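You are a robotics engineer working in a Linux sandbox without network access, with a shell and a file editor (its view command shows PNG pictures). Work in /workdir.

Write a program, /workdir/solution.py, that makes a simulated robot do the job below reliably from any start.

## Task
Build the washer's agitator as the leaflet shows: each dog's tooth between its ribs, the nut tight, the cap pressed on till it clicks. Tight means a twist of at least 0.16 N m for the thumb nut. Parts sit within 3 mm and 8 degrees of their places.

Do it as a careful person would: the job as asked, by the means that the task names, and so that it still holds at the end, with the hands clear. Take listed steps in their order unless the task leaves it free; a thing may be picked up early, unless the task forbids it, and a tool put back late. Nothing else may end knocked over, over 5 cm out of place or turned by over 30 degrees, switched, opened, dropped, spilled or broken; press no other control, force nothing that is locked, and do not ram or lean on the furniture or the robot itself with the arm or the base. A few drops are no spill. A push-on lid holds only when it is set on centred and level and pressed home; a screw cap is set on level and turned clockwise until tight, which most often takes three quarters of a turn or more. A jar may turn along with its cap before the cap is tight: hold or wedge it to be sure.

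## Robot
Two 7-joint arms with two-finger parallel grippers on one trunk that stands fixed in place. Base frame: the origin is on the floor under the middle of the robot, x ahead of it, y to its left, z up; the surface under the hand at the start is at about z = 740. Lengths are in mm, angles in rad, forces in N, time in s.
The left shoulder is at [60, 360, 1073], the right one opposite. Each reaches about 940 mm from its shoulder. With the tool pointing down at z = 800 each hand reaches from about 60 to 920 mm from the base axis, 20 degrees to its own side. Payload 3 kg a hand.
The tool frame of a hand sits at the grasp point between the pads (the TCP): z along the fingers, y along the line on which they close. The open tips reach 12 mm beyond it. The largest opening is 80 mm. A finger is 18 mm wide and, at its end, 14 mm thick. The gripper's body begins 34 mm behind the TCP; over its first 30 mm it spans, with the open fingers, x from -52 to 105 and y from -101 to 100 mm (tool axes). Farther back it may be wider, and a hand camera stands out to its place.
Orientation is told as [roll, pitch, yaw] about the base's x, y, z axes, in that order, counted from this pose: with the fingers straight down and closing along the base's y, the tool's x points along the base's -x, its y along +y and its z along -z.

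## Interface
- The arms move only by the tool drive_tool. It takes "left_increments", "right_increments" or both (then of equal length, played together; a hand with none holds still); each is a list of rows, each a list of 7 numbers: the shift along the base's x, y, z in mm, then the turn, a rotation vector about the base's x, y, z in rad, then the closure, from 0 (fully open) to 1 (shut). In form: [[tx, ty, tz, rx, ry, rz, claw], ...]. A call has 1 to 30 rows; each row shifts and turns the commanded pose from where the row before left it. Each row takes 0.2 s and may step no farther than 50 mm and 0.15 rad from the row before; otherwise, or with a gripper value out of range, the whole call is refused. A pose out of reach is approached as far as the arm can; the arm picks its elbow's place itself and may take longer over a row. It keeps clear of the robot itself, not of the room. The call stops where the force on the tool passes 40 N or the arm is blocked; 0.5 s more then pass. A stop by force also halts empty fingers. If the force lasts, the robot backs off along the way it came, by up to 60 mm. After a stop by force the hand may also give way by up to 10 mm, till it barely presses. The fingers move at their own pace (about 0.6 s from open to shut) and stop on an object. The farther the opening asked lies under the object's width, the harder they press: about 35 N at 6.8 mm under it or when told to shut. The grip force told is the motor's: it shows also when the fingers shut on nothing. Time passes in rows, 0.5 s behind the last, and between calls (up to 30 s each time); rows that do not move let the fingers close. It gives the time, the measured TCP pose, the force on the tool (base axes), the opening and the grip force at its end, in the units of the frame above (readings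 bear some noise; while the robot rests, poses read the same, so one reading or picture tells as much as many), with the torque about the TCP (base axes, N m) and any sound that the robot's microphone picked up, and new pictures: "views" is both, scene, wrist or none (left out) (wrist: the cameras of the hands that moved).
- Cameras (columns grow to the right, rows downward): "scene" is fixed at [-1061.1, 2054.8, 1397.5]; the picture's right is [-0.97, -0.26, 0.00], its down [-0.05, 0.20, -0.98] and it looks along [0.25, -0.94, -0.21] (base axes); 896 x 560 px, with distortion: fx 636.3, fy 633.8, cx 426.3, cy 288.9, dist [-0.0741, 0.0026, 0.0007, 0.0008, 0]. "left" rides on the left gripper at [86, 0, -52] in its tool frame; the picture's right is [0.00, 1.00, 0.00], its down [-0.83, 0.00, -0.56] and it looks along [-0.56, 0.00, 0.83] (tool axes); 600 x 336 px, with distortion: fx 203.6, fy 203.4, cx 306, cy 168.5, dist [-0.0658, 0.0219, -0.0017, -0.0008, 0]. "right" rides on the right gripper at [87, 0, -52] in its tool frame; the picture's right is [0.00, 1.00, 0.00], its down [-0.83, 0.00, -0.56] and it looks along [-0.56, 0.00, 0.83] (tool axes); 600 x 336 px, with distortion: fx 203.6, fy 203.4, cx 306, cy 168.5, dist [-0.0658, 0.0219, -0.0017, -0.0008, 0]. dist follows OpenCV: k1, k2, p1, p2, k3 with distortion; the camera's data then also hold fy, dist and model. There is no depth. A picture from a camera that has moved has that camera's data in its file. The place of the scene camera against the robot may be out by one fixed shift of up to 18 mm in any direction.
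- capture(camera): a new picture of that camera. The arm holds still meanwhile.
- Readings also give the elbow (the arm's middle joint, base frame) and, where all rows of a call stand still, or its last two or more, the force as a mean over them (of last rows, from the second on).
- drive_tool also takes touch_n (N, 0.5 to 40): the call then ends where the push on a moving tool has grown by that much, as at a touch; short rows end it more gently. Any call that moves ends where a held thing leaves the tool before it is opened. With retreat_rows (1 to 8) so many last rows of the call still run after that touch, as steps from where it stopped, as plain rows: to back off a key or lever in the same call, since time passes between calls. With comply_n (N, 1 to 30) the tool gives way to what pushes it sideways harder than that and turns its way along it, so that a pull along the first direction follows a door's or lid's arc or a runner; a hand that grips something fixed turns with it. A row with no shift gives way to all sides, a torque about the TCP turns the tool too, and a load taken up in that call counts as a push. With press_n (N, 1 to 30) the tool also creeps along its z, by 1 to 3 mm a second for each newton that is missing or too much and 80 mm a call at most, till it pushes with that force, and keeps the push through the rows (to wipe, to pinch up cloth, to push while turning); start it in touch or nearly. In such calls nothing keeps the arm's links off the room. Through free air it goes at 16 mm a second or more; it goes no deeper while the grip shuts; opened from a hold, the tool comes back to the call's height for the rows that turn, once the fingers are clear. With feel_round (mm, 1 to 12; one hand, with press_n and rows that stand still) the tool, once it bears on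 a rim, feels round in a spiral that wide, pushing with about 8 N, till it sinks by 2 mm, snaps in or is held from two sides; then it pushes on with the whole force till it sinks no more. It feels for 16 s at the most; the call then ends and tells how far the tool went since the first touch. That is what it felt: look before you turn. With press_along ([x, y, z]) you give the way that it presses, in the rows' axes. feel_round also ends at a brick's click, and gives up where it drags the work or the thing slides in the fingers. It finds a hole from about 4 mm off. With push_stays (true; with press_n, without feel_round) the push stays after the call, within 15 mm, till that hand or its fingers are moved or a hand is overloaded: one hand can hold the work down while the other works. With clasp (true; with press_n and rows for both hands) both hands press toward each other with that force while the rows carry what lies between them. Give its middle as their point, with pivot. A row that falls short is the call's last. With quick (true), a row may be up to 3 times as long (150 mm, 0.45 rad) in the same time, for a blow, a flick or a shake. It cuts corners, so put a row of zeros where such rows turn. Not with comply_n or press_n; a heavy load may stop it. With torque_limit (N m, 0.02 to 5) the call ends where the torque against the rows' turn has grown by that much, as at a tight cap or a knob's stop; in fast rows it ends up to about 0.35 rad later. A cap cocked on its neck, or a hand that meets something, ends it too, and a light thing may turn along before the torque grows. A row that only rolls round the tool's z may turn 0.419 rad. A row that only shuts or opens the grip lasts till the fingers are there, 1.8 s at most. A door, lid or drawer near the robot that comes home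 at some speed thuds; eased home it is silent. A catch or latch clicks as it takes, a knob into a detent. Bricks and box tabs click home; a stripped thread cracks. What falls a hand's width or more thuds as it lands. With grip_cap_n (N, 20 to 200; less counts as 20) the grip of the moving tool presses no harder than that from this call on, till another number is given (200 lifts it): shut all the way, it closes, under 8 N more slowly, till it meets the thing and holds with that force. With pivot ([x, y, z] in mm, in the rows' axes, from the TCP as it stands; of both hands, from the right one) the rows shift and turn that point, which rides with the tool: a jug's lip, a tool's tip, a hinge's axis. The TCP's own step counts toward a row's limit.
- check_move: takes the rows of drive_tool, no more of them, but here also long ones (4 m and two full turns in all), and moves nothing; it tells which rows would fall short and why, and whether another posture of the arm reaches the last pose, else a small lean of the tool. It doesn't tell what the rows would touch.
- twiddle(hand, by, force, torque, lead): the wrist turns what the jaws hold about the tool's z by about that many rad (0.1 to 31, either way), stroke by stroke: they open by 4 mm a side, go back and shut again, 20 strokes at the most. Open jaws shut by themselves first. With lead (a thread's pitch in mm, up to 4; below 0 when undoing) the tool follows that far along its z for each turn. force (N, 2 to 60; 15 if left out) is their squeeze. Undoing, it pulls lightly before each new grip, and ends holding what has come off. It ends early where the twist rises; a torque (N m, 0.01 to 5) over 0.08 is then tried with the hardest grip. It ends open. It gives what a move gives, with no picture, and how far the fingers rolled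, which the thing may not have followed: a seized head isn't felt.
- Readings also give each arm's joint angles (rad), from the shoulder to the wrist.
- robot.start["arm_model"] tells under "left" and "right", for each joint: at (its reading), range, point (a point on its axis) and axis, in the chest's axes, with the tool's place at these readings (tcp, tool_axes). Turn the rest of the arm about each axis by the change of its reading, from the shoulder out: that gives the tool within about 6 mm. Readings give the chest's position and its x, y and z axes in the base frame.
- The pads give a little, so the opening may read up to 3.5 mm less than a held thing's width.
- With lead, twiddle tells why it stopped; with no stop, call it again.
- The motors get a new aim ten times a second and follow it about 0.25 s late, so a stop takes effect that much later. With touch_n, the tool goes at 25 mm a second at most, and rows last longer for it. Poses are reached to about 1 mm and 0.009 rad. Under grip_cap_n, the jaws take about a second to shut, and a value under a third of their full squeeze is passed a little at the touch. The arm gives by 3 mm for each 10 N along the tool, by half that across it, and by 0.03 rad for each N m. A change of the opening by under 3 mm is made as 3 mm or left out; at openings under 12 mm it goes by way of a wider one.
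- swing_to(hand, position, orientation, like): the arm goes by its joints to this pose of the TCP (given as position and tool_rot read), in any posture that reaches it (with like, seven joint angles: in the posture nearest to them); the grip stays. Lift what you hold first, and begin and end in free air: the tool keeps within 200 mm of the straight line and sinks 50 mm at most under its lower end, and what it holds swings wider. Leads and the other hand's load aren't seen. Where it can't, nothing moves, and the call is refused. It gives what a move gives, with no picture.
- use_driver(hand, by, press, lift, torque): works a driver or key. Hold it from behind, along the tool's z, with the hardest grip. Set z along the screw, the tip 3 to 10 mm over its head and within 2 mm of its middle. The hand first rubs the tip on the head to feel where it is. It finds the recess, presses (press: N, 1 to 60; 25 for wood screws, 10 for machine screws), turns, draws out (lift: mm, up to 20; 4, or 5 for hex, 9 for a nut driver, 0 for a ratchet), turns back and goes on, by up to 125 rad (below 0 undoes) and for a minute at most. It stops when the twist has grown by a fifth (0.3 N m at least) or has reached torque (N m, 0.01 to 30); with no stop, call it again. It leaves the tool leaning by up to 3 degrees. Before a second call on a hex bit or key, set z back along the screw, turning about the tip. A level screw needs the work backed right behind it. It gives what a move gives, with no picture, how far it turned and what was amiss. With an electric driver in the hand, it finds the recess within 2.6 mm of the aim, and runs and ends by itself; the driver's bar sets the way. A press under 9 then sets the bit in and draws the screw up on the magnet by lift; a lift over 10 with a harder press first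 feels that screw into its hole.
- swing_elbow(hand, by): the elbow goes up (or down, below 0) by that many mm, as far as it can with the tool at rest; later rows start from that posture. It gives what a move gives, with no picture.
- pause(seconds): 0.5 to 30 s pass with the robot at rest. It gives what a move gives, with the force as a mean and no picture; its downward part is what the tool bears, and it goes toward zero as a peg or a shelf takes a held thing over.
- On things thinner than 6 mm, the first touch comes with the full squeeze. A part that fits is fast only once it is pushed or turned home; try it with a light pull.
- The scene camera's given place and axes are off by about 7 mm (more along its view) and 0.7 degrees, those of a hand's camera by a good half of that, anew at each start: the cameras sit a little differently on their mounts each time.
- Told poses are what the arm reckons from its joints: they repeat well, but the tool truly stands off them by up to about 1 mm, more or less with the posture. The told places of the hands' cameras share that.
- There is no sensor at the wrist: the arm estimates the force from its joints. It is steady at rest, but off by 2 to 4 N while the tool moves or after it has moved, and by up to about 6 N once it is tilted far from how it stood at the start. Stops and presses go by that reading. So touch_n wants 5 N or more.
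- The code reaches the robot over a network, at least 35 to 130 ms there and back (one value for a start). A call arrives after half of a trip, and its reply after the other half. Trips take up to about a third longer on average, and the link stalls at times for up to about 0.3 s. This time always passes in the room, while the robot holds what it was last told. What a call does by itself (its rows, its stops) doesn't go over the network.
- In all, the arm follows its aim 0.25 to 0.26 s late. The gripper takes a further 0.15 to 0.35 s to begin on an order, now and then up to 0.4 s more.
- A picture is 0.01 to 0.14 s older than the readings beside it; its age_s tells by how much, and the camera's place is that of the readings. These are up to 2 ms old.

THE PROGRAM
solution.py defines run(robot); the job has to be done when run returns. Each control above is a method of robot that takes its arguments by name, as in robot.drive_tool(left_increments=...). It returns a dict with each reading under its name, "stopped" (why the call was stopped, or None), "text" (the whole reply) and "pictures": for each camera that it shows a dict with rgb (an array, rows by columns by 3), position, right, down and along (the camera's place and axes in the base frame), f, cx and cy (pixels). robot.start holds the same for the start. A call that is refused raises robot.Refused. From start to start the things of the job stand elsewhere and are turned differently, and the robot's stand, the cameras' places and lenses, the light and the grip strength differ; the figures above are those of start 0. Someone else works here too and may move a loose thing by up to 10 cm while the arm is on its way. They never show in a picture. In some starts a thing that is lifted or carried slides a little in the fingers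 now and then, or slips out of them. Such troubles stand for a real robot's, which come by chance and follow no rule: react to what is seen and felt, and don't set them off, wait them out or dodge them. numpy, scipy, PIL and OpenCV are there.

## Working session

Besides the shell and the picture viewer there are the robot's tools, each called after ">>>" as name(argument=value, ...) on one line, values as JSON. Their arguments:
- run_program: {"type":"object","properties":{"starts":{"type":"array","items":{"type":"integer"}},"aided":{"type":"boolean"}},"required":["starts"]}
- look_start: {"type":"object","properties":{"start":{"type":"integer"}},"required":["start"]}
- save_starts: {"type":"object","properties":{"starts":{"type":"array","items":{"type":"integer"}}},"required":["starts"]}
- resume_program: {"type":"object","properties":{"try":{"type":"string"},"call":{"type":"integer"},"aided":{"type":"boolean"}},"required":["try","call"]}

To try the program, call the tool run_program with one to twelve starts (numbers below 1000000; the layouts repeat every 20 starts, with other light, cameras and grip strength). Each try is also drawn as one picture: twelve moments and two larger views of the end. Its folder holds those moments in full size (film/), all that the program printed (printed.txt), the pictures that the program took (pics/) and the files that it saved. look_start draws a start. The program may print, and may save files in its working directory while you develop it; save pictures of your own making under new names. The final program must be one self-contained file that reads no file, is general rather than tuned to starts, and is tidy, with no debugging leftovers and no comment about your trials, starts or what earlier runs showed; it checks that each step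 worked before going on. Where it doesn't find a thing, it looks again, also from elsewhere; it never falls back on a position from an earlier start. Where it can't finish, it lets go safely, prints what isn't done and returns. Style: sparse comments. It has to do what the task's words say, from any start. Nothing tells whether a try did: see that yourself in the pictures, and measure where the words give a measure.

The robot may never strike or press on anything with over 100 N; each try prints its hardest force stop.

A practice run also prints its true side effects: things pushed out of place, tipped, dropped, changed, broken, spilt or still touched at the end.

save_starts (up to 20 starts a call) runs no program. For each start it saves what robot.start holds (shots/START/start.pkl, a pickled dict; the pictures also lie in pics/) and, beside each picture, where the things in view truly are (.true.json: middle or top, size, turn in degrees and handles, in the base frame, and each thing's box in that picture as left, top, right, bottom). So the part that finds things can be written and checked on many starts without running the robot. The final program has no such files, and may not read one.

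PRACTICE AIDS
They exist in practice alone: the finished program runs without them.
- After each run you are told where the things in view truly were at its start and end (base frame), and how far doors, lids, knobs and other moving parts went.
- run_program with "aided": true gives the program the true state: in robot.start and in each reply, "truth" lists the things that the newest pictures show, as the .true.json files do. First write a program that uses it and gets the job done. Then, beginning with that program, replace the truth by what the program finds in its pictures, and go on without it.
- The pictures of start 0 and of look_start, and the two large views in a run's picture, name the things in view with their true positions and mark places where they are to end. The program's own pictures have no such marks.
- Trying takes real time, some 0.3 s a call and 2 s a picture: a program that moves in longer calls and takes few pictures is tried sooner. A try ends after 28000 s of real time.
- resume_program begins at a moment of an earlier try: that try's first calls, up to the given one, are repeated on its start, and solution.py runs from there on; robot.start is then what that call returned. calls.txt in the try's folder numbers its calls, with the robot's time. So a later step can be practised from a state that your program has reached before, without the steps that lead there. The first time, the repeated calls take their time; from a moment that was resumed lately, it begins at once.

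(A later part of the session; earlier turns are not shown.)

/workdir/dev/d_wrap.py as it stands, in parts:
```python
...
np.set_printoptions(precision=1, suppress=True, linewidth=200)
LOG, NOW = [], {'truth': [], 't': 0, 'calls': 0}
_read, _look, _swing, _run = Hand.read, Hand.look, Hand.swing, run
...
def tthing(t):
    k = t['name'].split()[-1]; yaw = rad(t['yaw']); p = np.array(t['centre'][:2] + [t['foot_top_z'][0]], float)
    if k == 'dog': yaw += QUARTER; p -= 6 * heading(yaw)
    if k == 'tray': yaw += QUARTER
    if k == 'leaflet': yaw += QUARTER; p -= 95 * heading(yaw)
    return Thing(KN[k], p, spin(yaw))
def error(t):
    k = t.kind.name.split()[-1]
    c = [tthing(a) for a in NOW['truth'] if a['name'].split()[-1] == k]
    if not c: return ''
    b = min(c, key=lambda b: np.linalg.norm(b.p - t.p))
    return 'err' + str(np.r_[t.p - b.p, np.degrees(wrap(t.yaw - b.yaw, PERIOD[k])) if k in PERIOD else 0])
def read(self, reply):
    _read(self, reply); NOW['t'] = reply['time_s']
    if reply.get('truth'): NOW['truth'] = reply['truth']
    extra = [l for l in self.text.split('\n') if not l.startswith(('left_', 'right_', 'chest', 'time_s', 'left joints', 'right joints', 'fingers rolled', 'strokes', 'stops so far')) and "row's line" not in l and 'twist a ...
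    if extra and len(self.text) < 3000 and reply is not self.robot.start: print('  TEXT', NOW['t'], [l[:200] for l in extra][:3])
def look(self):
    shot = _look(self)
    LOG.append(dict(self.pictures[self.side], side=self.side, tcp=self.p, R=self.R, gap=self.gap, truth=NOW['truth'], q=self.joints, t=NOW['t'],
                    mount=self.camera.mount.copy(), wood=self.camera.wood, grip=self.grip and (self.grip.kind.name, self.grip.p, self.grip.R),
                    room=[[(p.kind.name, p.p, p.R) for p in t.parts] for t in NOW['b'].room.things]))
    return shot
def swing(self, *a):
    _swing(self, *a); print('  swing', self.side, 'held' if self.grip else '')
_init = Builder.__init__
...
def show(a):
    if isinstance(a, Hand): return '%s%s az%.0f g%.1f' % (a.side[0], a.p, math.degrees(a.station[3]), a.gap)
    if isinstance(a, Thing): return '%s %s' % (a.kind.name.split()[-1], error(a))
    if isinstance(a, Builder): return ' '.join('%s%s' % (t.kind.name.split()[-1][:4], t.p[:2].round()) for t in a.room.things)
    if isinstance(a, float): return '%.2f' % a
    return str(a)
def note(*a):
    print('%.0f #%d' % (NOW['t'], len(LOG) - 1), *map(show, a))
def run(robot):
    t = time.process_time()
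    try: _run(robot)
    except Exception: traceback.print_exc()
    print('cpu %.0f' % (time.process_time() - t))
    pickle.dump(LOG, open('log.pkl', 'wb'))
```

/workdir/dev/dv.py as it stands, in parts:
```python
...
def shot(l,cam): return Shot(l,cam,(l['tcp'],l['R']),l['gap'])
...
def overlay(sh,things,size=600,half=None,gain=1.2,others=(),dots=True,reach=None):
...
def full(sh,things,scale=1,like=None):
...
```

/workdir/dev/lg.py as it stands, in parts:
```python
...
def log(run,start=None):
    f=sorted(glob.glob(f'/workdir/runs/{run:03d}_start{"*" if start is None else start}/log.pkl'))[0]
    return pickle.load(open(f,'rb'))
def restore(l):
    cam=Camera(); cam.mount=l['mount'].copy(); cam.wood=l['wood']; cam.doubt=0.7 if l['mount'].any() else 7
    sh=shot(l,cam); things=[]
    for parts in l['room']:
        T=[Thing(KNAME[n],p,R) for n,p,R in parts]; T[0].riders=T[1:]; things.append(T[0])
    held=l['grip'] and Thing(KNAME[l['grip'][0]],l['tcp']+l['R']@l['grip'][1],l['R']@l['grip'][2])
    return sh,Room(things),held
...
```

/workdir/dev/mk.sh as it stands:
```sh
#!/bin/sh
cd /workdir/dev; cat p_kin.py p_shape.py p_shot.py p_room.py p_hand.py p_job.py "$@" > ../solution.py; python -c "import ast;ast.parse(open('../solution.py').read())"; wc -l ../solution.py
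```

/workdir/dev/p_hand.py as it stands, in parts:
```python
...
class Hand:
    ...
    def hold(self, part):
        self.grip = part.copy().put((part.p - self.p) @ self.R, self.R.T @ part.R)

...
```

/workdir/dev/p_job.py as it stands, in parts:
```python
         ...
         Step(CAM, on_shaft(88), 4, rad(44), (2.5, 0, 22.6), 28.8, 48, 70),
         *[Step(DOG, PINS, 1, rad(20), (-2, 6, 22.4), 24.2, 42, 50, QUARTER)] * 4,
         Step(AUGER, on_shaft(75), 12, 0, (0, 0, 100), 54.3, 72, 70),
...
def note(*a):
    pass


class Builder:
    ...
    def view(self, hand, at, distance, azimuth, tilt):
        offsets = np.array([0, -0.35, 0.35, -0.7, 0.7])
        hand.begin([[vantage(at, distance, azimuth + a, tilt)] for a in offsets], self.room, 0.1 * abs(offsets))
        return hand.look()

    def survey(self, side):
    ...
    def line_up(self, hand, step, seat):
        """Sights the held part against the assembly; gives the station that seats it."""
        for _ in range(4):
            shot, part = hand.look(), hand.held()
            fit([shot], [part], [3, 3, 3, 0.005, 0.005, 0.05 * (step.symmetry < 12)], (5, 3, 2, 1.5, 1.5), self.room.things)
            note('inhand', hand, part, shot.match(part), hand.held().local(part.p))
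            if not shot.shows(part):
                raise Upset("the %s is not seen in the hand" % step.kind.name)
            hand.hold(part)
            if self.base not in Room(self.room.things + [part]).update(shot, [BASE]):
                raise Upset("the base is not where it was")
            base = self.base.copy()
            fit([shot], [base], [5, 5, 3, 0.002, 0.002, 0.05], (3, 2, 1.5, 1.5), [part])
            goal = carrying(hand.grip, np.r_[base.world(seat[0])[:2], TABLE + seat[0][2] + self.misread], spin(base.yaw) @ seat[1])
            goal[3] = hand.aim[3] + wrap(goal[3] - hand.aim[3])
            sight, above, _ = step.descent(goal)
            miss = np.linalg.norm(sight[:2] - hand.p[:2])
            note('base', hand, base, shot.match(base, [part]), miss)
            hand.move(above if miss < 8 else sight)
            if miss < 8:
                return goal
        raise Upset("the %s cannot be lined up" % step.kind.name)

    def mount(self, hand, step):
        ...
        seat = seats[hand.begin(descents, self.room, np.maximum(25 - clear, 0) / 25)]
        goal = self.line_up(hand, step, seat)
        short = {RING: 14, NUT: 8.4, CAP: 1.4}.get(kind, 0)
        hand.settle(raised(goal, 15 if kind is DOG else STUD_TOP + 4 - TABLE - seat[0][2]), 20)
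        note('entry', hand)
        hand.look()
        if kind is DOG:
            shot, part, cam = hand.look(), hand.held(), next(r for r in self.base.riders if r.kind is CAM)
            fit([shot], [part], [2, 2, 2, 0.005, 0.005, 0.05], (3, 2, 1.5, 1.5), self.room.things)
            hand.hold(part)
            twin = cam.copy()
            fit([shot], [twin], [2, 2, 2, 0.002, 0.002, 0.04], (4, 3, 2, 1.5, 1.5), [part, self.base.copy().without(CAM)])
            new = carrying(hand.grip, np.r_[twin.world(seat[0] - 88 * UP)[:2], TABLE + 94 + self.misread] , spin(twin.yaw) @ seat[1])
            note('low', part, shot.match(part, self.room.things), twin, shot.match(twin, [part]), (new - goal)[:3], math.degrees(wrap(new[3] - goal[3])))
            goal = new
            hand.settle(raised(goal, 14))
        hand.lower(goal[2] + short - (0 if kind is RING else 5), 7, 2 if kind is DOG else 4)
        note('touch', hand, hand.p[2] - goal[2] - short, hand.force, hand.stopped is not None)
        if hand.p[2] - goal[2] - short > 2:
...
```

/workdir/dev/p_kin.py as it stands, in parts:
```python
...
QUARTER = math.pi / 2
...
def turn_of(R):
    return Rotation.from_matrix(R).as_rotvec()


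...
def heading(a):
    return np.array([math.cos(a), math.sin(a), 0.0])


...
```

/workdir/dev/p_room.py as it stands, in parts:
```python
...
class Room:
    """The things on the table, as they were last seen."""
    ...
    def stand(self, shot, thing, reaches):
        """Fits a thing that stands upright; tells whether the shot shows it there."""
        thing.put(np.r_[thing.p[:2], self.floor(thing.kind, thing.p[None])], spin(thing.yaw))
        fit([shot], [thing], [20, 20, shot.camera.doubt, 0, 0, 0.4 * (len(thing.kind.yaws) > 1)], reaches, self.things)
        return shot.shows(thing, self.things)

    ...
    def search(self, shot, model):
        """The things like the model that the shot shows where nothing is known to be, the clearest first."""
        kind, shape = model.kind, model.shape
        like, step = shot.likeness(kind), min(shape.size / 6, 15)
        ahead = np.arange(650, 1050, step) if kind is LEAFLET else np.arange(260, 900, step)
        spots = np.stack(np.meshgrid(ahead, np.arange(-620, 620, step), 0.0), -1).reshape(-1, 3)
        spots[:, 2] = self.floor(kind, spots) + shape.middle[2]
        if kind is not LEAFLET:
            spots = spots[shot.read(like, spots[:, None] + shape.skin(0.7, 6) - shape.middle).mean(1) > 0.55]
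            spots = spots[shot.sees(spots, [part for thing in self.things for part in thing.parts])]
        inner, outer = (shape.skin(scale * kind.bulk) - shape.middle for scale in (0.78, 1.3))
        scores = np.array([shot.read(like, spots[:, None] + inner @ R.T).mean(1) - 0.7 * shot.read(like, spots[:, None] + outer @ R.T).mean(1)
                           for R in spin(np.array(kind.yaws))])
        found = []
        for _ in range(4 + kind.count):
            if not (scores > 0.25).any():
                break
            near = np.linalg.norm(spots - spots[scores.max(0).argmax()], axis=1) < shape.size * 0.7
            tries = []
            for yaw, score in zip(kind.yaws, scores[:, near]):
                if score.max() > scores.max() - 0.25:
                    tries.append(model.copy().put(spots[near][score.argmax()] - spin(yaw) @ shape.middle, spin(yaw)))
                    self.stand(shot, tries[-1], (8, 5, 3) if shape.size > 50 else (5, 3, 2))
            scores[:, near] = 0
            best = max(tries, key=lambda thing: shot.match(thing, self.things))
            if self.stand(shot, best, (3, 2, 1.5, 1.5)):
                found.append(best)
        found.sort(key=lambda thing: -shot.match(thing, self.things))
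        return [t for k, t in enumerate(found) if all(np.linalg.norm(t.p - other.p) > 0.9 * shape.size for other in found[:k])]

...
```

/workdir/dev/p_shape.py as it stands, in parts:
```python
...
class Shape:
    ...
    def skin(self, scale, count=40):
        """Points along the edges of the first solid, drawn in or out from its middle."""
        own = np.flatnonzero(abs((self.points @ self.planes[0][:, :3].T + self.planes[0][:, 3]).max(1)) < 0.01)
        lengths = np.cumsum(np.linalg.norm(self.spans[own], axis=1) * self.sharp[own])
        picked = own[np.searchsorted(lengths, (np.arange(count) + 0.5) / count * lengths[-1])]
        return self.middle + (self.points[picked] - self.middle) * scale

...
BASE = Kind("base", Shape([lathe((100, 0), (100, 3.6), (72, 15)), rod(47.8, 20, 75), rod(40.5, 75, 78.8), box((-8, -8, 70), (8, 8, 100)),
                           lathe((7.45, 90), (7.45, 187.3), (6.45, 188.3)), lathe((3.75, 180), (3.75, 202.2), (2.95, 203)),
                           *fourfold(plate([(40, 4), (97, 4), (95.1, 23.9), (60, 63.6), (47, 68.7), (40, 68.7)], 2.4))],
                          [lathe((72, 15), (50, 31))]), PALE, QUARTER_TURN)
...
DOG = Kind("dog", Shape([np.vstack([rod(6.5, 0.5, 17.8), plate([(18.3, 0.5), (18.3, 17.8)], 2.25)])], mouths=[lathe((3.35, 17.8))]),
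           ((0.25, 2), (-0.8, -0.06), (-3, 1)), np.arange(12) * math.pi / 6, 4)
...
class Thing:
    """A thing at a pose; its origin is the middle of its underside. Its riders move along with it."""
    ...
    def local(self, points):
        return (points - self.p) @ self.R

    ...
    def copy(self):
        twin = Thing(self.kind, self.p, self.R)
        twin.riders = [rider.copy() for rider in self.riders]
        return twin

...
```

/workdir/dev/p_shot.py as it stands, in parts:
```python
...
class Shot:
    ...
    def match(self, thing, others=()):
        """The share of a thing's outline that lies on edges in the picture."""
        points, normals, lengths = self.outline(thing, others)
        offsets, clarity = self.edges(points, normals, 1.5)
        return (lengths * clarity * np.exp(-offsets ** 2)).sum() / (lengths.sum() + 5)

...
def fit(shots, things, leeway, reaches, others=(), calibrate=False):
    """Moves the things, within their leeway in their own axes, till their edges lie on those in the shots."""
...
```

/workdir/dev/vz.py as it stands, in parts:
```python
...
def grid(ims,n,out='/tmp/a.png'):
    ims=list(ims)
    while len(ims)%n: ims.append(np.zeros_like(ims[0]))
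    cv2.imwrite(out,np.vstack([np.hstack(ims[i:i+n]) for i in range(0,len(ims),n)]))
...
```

View /tmp/a.png

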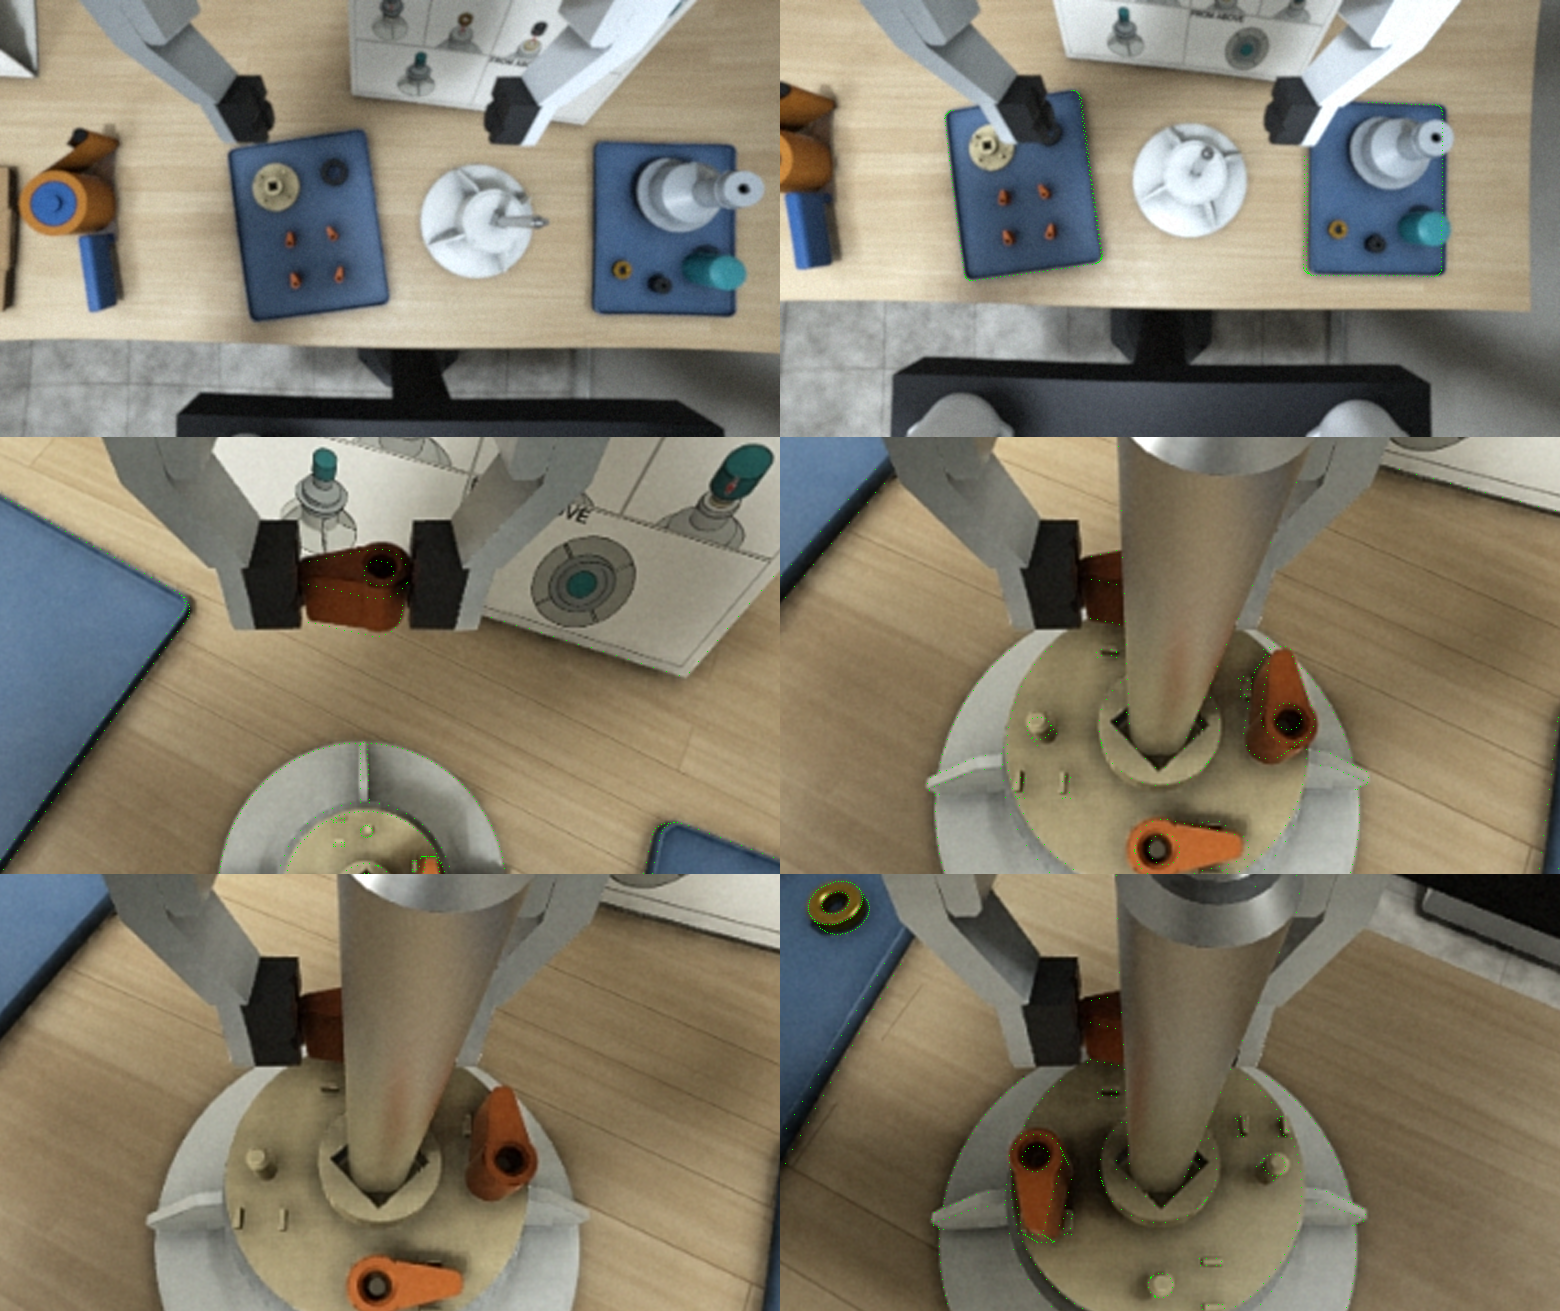

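```bash
cd /workdir/dev; export OMP_NUM_THREADS=1 OPENBLAS_NUM_THREADS=1; grep -E "gripped|inhand" ../runs/021_start2/printed.txt | head -12; python - <<'E'
from lg import *
M=log(21,2); N=log(21,0)
ims=[]
for L,i in ((M,31),(M,39),(M,47),(M,50),(N,31),(N,47)):
    sh,room,held=restore(L[i])
    if not held: print(i,'none'); continue
    fit([sh],[held],[3,3,3,.005,.005,.05],(5,3,2,1.5,1.5))
    ims+=[overlay(sh,[held],380,half=30,dots=False,gain=1.6),overlay(sh,[held],380,half=30,reach=2,gain=1.6)]
    print([ (t['centre'],t['tilt'],t['yaw'],t['foot_top_z']) for t in L[i]['truth'] if 'dog' in t['name'] and t['centre'][2]>900],L[i]['tcp'])
grid(ims,4)
E
```

```text
98 #16 gripped l[580.9 364.5 759.1] az60 g46.8 ring err[0.7 0.7 0.5 0. ] 0.74 0.48
102 #17 inhand l[517.2  78.8 975.7] az72 g46.8 ring err[0.5 1.1 0.7 0. ] 0.95 [ 0.2  0.1 -0.4]
135 #23 gripped l[575.  464.2 767. ] az-94 g28.8 cam err[ 0.9 -0.5  1.4  0.1] 0.86 1.37
140 #24 inhand l[494.    7.7 983.8] az-108 g28.8 cam err[ 0.5 -0.9  1.8 -0.2] 0.82 [-0.4 -0.2 -0.3]
172 #30 gripped l[410.6 464.1 766.2] az-84 g24.2 dog err[ 0.6  0.2  0.5 -0.9] 0.79 0.47
177 #31 inhand l[557.8   9.4 983.4] az-63 g24.2 dog err[ 1.  -0.7 -0.5 -2.6] 0.75 [ 0.2 -0.8 -1.1]
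210 #38 gripped l[481.1 458.2 766.9] az-102 g24.2 dog err[ 1.8  0.3  0.7 -1.7] 0.80 0.73
215 #39 inhand l[450.6  36.5 983.9] az-152 g24.2 dog err[ 0.4 -0.6 -0.2 -1. ] 0.79 [-0.5 -0.  -0.9]
246 #46 gripped l[475.7 386.1 766.1] az-74 g24.2 dog err[ 1.3  0.2  0.  -2.2] 0.81 0.04
251 #47 inhand l[582.7 115.8 983.8] az28 g24.2 dog err[-0.4  0.1  2.7 -1.8] 0.69 [-0.6 -0.2  2. ]
270 #50 inhand l[584.  115.9 981.8] az26 g24.2 dog err[ 0.1  0.3  3.1 -0.6] 0.71 [-1.  -0.4  0.1]
287 #53 inhand l[585.3 115.8 980.8] az26 g24.2 dog err[-0.8  0.2  2.7  0.1] 0.70 [-0.9 -0.  -0.5]
[([559.0, 8.0, 970.0], 0, -62.0, [961.0, 979.0])] [557.8   9.4 983.4]
[([449.0, 36.0, 970.0], 0, -151.0, [961.0, 979.0])] [450.6  36.5 983.9]
[([585.0, 117.0, 970.0], 5, 30.0, [961.0, 980.0])] [582.7 115.8 983.8]
[([586.0, 117.0, 968.0], 4, 28.0, [959.0, 978.0])] [584.  115.9 981.8]
[([407.0, -49.0, 971.0], 0, -123.0, [961.0, 980.0])] [408.1 -47.  983.6]
[([490.0, 88.0, 970.0], 0, 57.0, [961.0, 979.0])] [489.   86.1 984.3]
```

View /tmp/a.png

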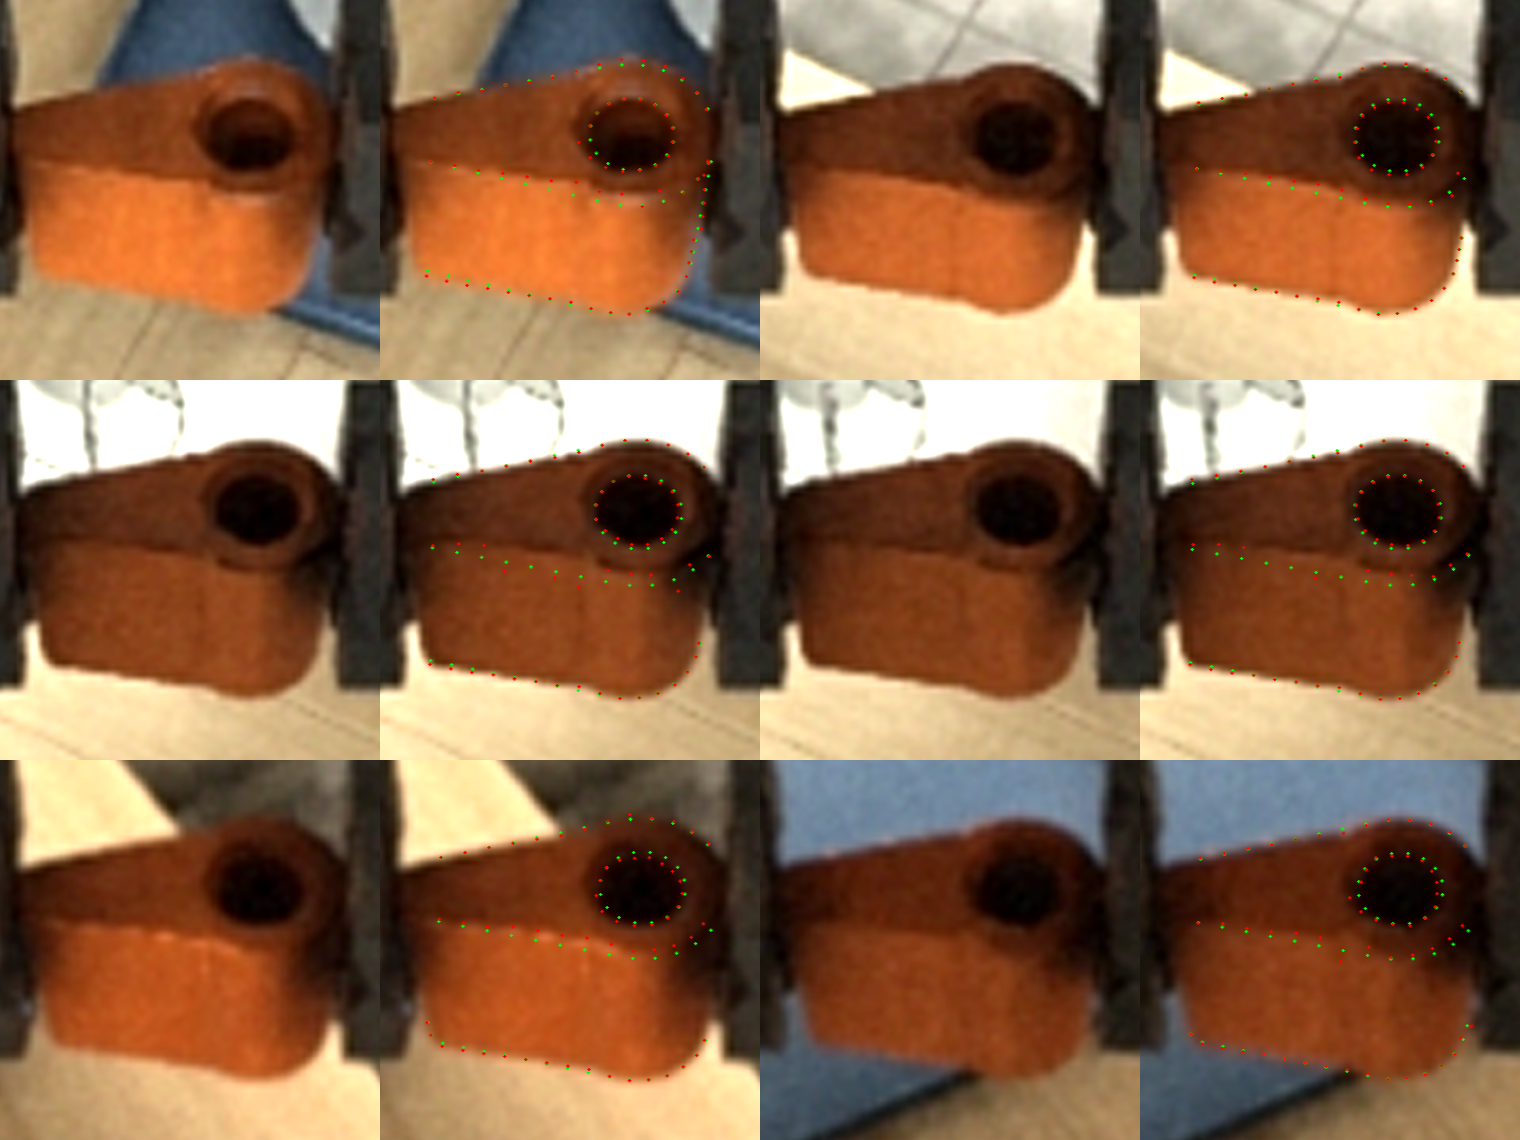

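```bash
cd /workdir/dev; export OMP_NUM_THREADS=1 OPENBLAS_NUM_THREADS=1; python - <<'E'
from lg import *
L=log(21,1)
ims=[]
for l in L[:3]:
    sh,room,_=restore(l); t=[a for a in l['truth'] if a['name'].endswith('base')][0]; b=tthing(t)
    old=Room.stand
    def st(self,shot,thing,reaches):
        r=old(self,shot,thing,reaches)
        if len(reaches)==4: print('   ',thing.p,r,round(shot.match(thing),2),error(thing,l['truth']))
        return r
    Room.stand=st
    print(sh.camera.wood,room.search(sh,Thing(BASE,np.zeros(3),np.eye(3))))
    Room.stand=old
    room.stand(sh,b,(8,5,3,3,2,1.5,1.5)); print('true',sh.match(b),error(b,l['truth']))
    ims+=[full(sh,[],1.3,BASE),cv2.resize(overlay(sh,[b],600,gain=1,reach=1.5),(437,437))]
ims=[np.pad(i,((0,0),(0,780-i.shape[1]),(0,0))) for i in ims]
grid(ims,2)
E
```

```text
    [500.803 -67.791 740.29 ] False 0.21 [-23.197 -19.791   0.29  -19.164]
    [831.942  84.771 739.107] False 0.27 [307.942 132.771  -0.893  10.246]
    [ 589.307 -451.633  741.51 ] False 0.26 [  65.307 -403.633    1.51    44.909]
    [284.53  275.624 745.494] False 0.19 [-239.47   323.624    5.494   18.329]
    [275.002 383.26  741.448] False 0.19 [-248.998  431.26     1.448   36.641]
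[0.227 0.011 5.144] []
true 0.6201151315679624 [-8.109 -3.229  5.143 -0.32 ]
    [508.27  -60.429 740.273] False 0.2 [-15.73  -12.429   0.273 -12.897]
    [ 607.059 -462.154  736.05 ] False 0.15 [  83.059 -414.154   -3.95   -16.277]
    [833.96   95.15  740.878] False 0.38 [309.96  143.15    0.878  -1.805]
    [ 812.979 -114.909  730.647] False 0.29 [288.979 -66.909  -9.353  12.043]
    [275.648 188.746 736.78 ] False 0.18 [-248.352  236.746   -3.22   -13.983]
[0.227 0.011 5.144] []
true 0.634921588597378 [-6.864 -3.307  4.122 -0.725]
    [496.657 -66.508 734.264] False 0.17 [-27.343 -18.508  -5.736   3.034]
    [ 590.35  -439.764  739.146] False 0.23 [  66.35  -391.764   -0.854  -35.413]
    [ 848.653 -243.804  742.228] False 0.17 [ 324.653 -195.804    2.228   28.5  ]
    [827.945 100.868 742.385] False 0.29 [303.945 148.868   2.385   3.642]
    [293.061 129.511 741.254] False 0.18 [-230.939  177.511    1.254  -28.358]
[0.227 0.011 5.144] []
true 0.6750710751454374 [-4.438 -5.374  2.994 -0.838]
```

View /tmp/a.png

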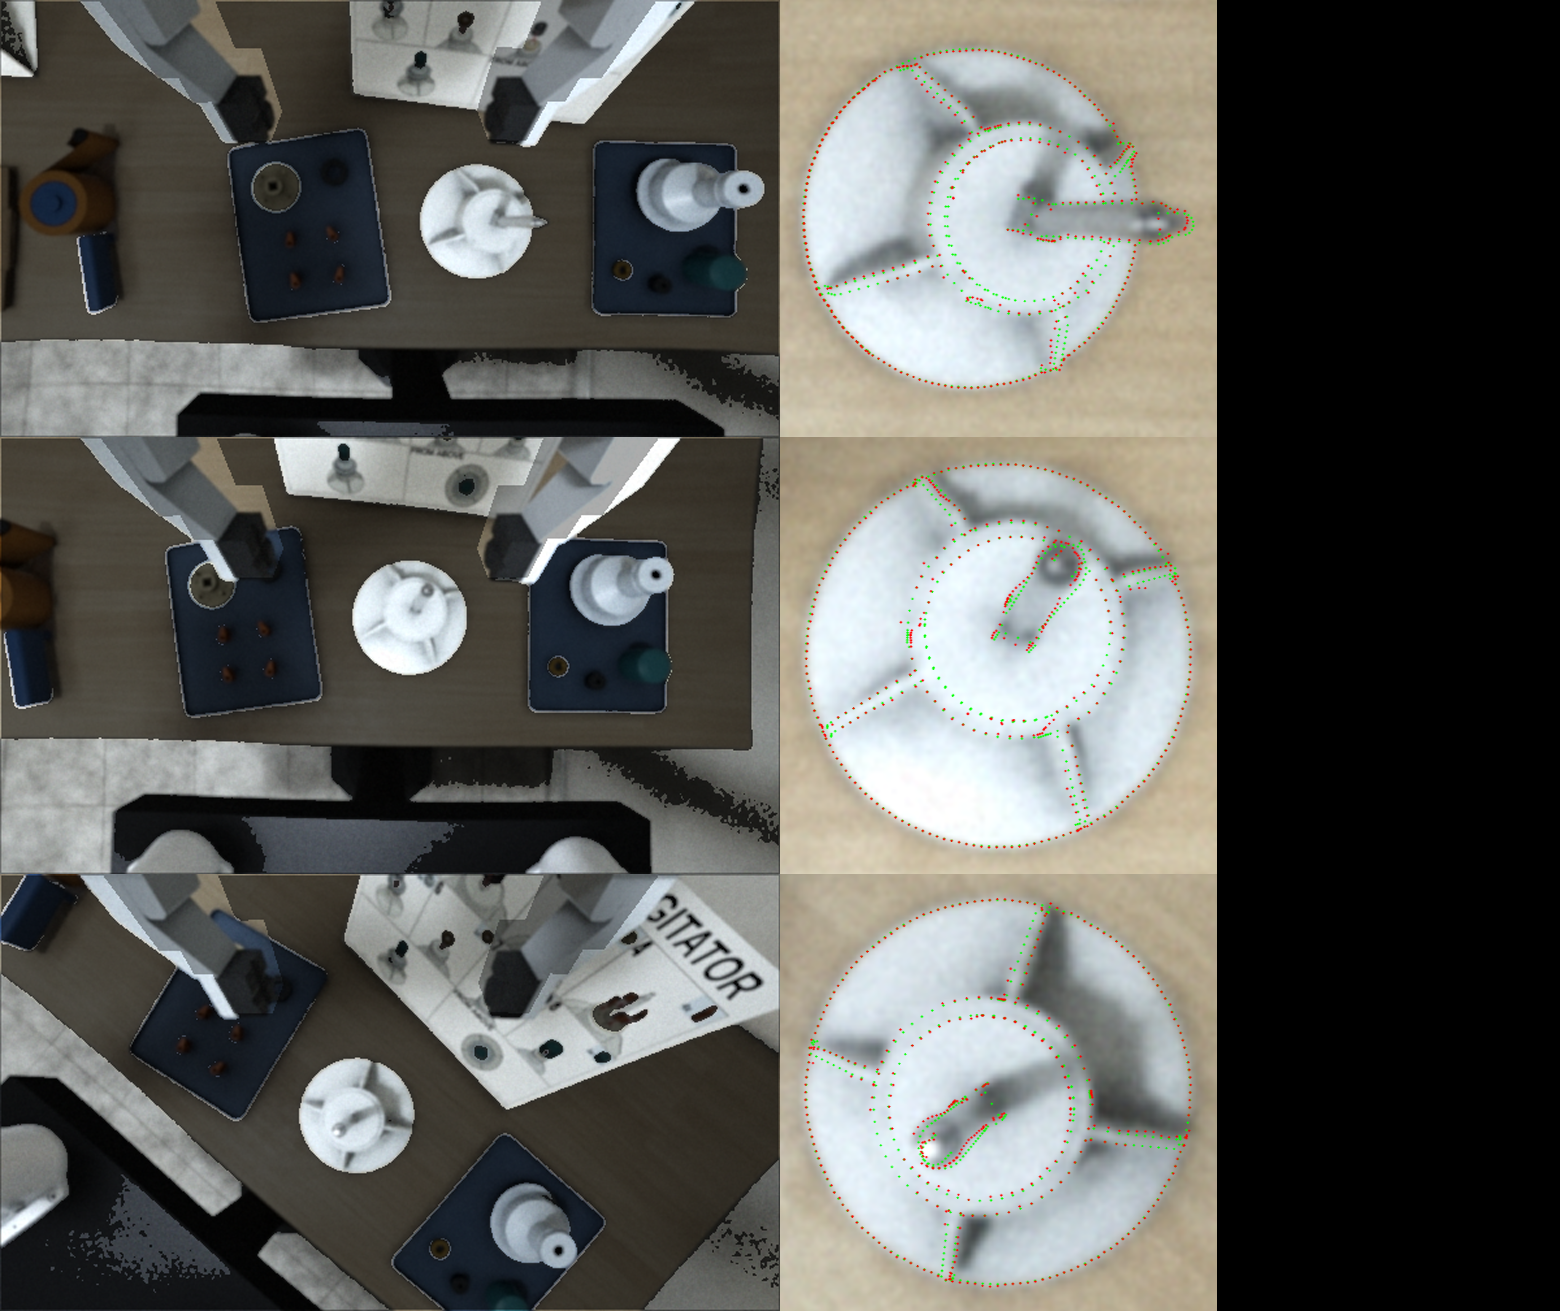

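```bash
cd /workdir/dev; python - <<'E'
s=open('p_room.py').read()
s=s.replace("inner, outer = (shape.skin(scale * kind.bulk) - shape.middle for scale in (0.78, 1.3))",
"inner, outer = (np.vstack([shape.skin(s * kind.bulk, 29) for s in scales]) - shape.middle for scales in ((0.7, 0.9), (1.12, 1.3)))")
open('p_room.py','w').write(s)
s=open('p_job.py').read()
s=s.replace('''            fit([shot], [part], [3, 3, 3, 0.005, 0.005, 0.05 * (step.symmetry < 12)], (5, 3, 2, 1.5, 1.5), self.room.things)
            note('inhand', hand, part, shot.match(part), hand.held().local(part.p))
''','''            loose = part.copy()
            fit([shot], [part], [3, 3, 3, 0.005, 0.005, 0.05 * (step.symmetry < 12)], (5, 3, 2, 1.5, 1.5), self.room.things)
            fit([shot], [loose], np.array([6, 6, 6, 0.005, 0.005, 0.05 * (step.symmetry < 12)]) + np.r_[0, 0, 0, 0.15 * abs(heading(QUARTER - step.facing))], (10, 8, 5, 3, 2, 1.5, 1.5), self.room.things)
            tilt = np.degrees(turn_of(loose.R @ part.R.T) @ hand.R[:, 1])
            note('inhand', hand, part, shot.match(part), hand.held().local(part.p), 'loose', loose, shot.match(loose), tilt)
            if abs(tilt) > 2.5 and shot.match(loose) > shot.match(part) + 0.02 or shot.match(loose) > shot.match(part) + 0.1:
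                part = loose
''')
s=s.replace('''            fit([shot], [part], [2, 2, 2, 0.005, 0.005, 0.05], (3, 2, 1.5, 1.5), self.room.things)
            hand.hold(part)
''','')
s=s.replace("        hand.look()\n        if kind is DOG:","        if kind is not DOG:\n            hand.look()\n        else:")
s=s.replace("24.2, 42, 50, QUARTER)","24.2, 42, 25, QUARTER)")
open('p_job.py','w').write(s)
s=open('d_wrap.py').read()
s=s.replace('''    print('%.0f #%d' % (NOW['t'], len(LOG) - 1), *map(show, a))''','''    print('%.0f #%d' % (NOW['t'], len(LOG) - 1), *map(show, a), file=NOTES, flush=True)
    if a[0] in ('UPSET', 'LOST'): print('%.0f #%d' % (NOW['t'], len(LOG) - 1), *[show(b)[:100] for b in a])''')
s=s.replace("LOG, NOW =","NOTES = open('notes.txt', 'w')\nLOG, NOW =")
s=s.replace("print('  TEXT', NOW['t'], [l[:200] for l in extra][:3])","note('TEXT', [l[:200] for l in extra][:3])").replace("print('  swing', self.side, 'held' if self.grip else '')","note('swing', self.side, 'held' if self.grip else '')")
s=s.replace('''    return 'err' + str(''','''    raw = [a for a in NOW['truth'] if a['name'].split()[-1] == k][c.index(b)]
    return ('TILT%d ' % raw['tilt'] if raw['tilt'] else '') + 'err' + str(''')
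s=s.replace("except Exception: traceback.print_exc()","except Exception: print(traceback.format_exc()[-400:])")
open('d_wrap.py','w').write(s)
E
./mk.sh d_wrap.py
```

```text
1087 ../solution.py
```

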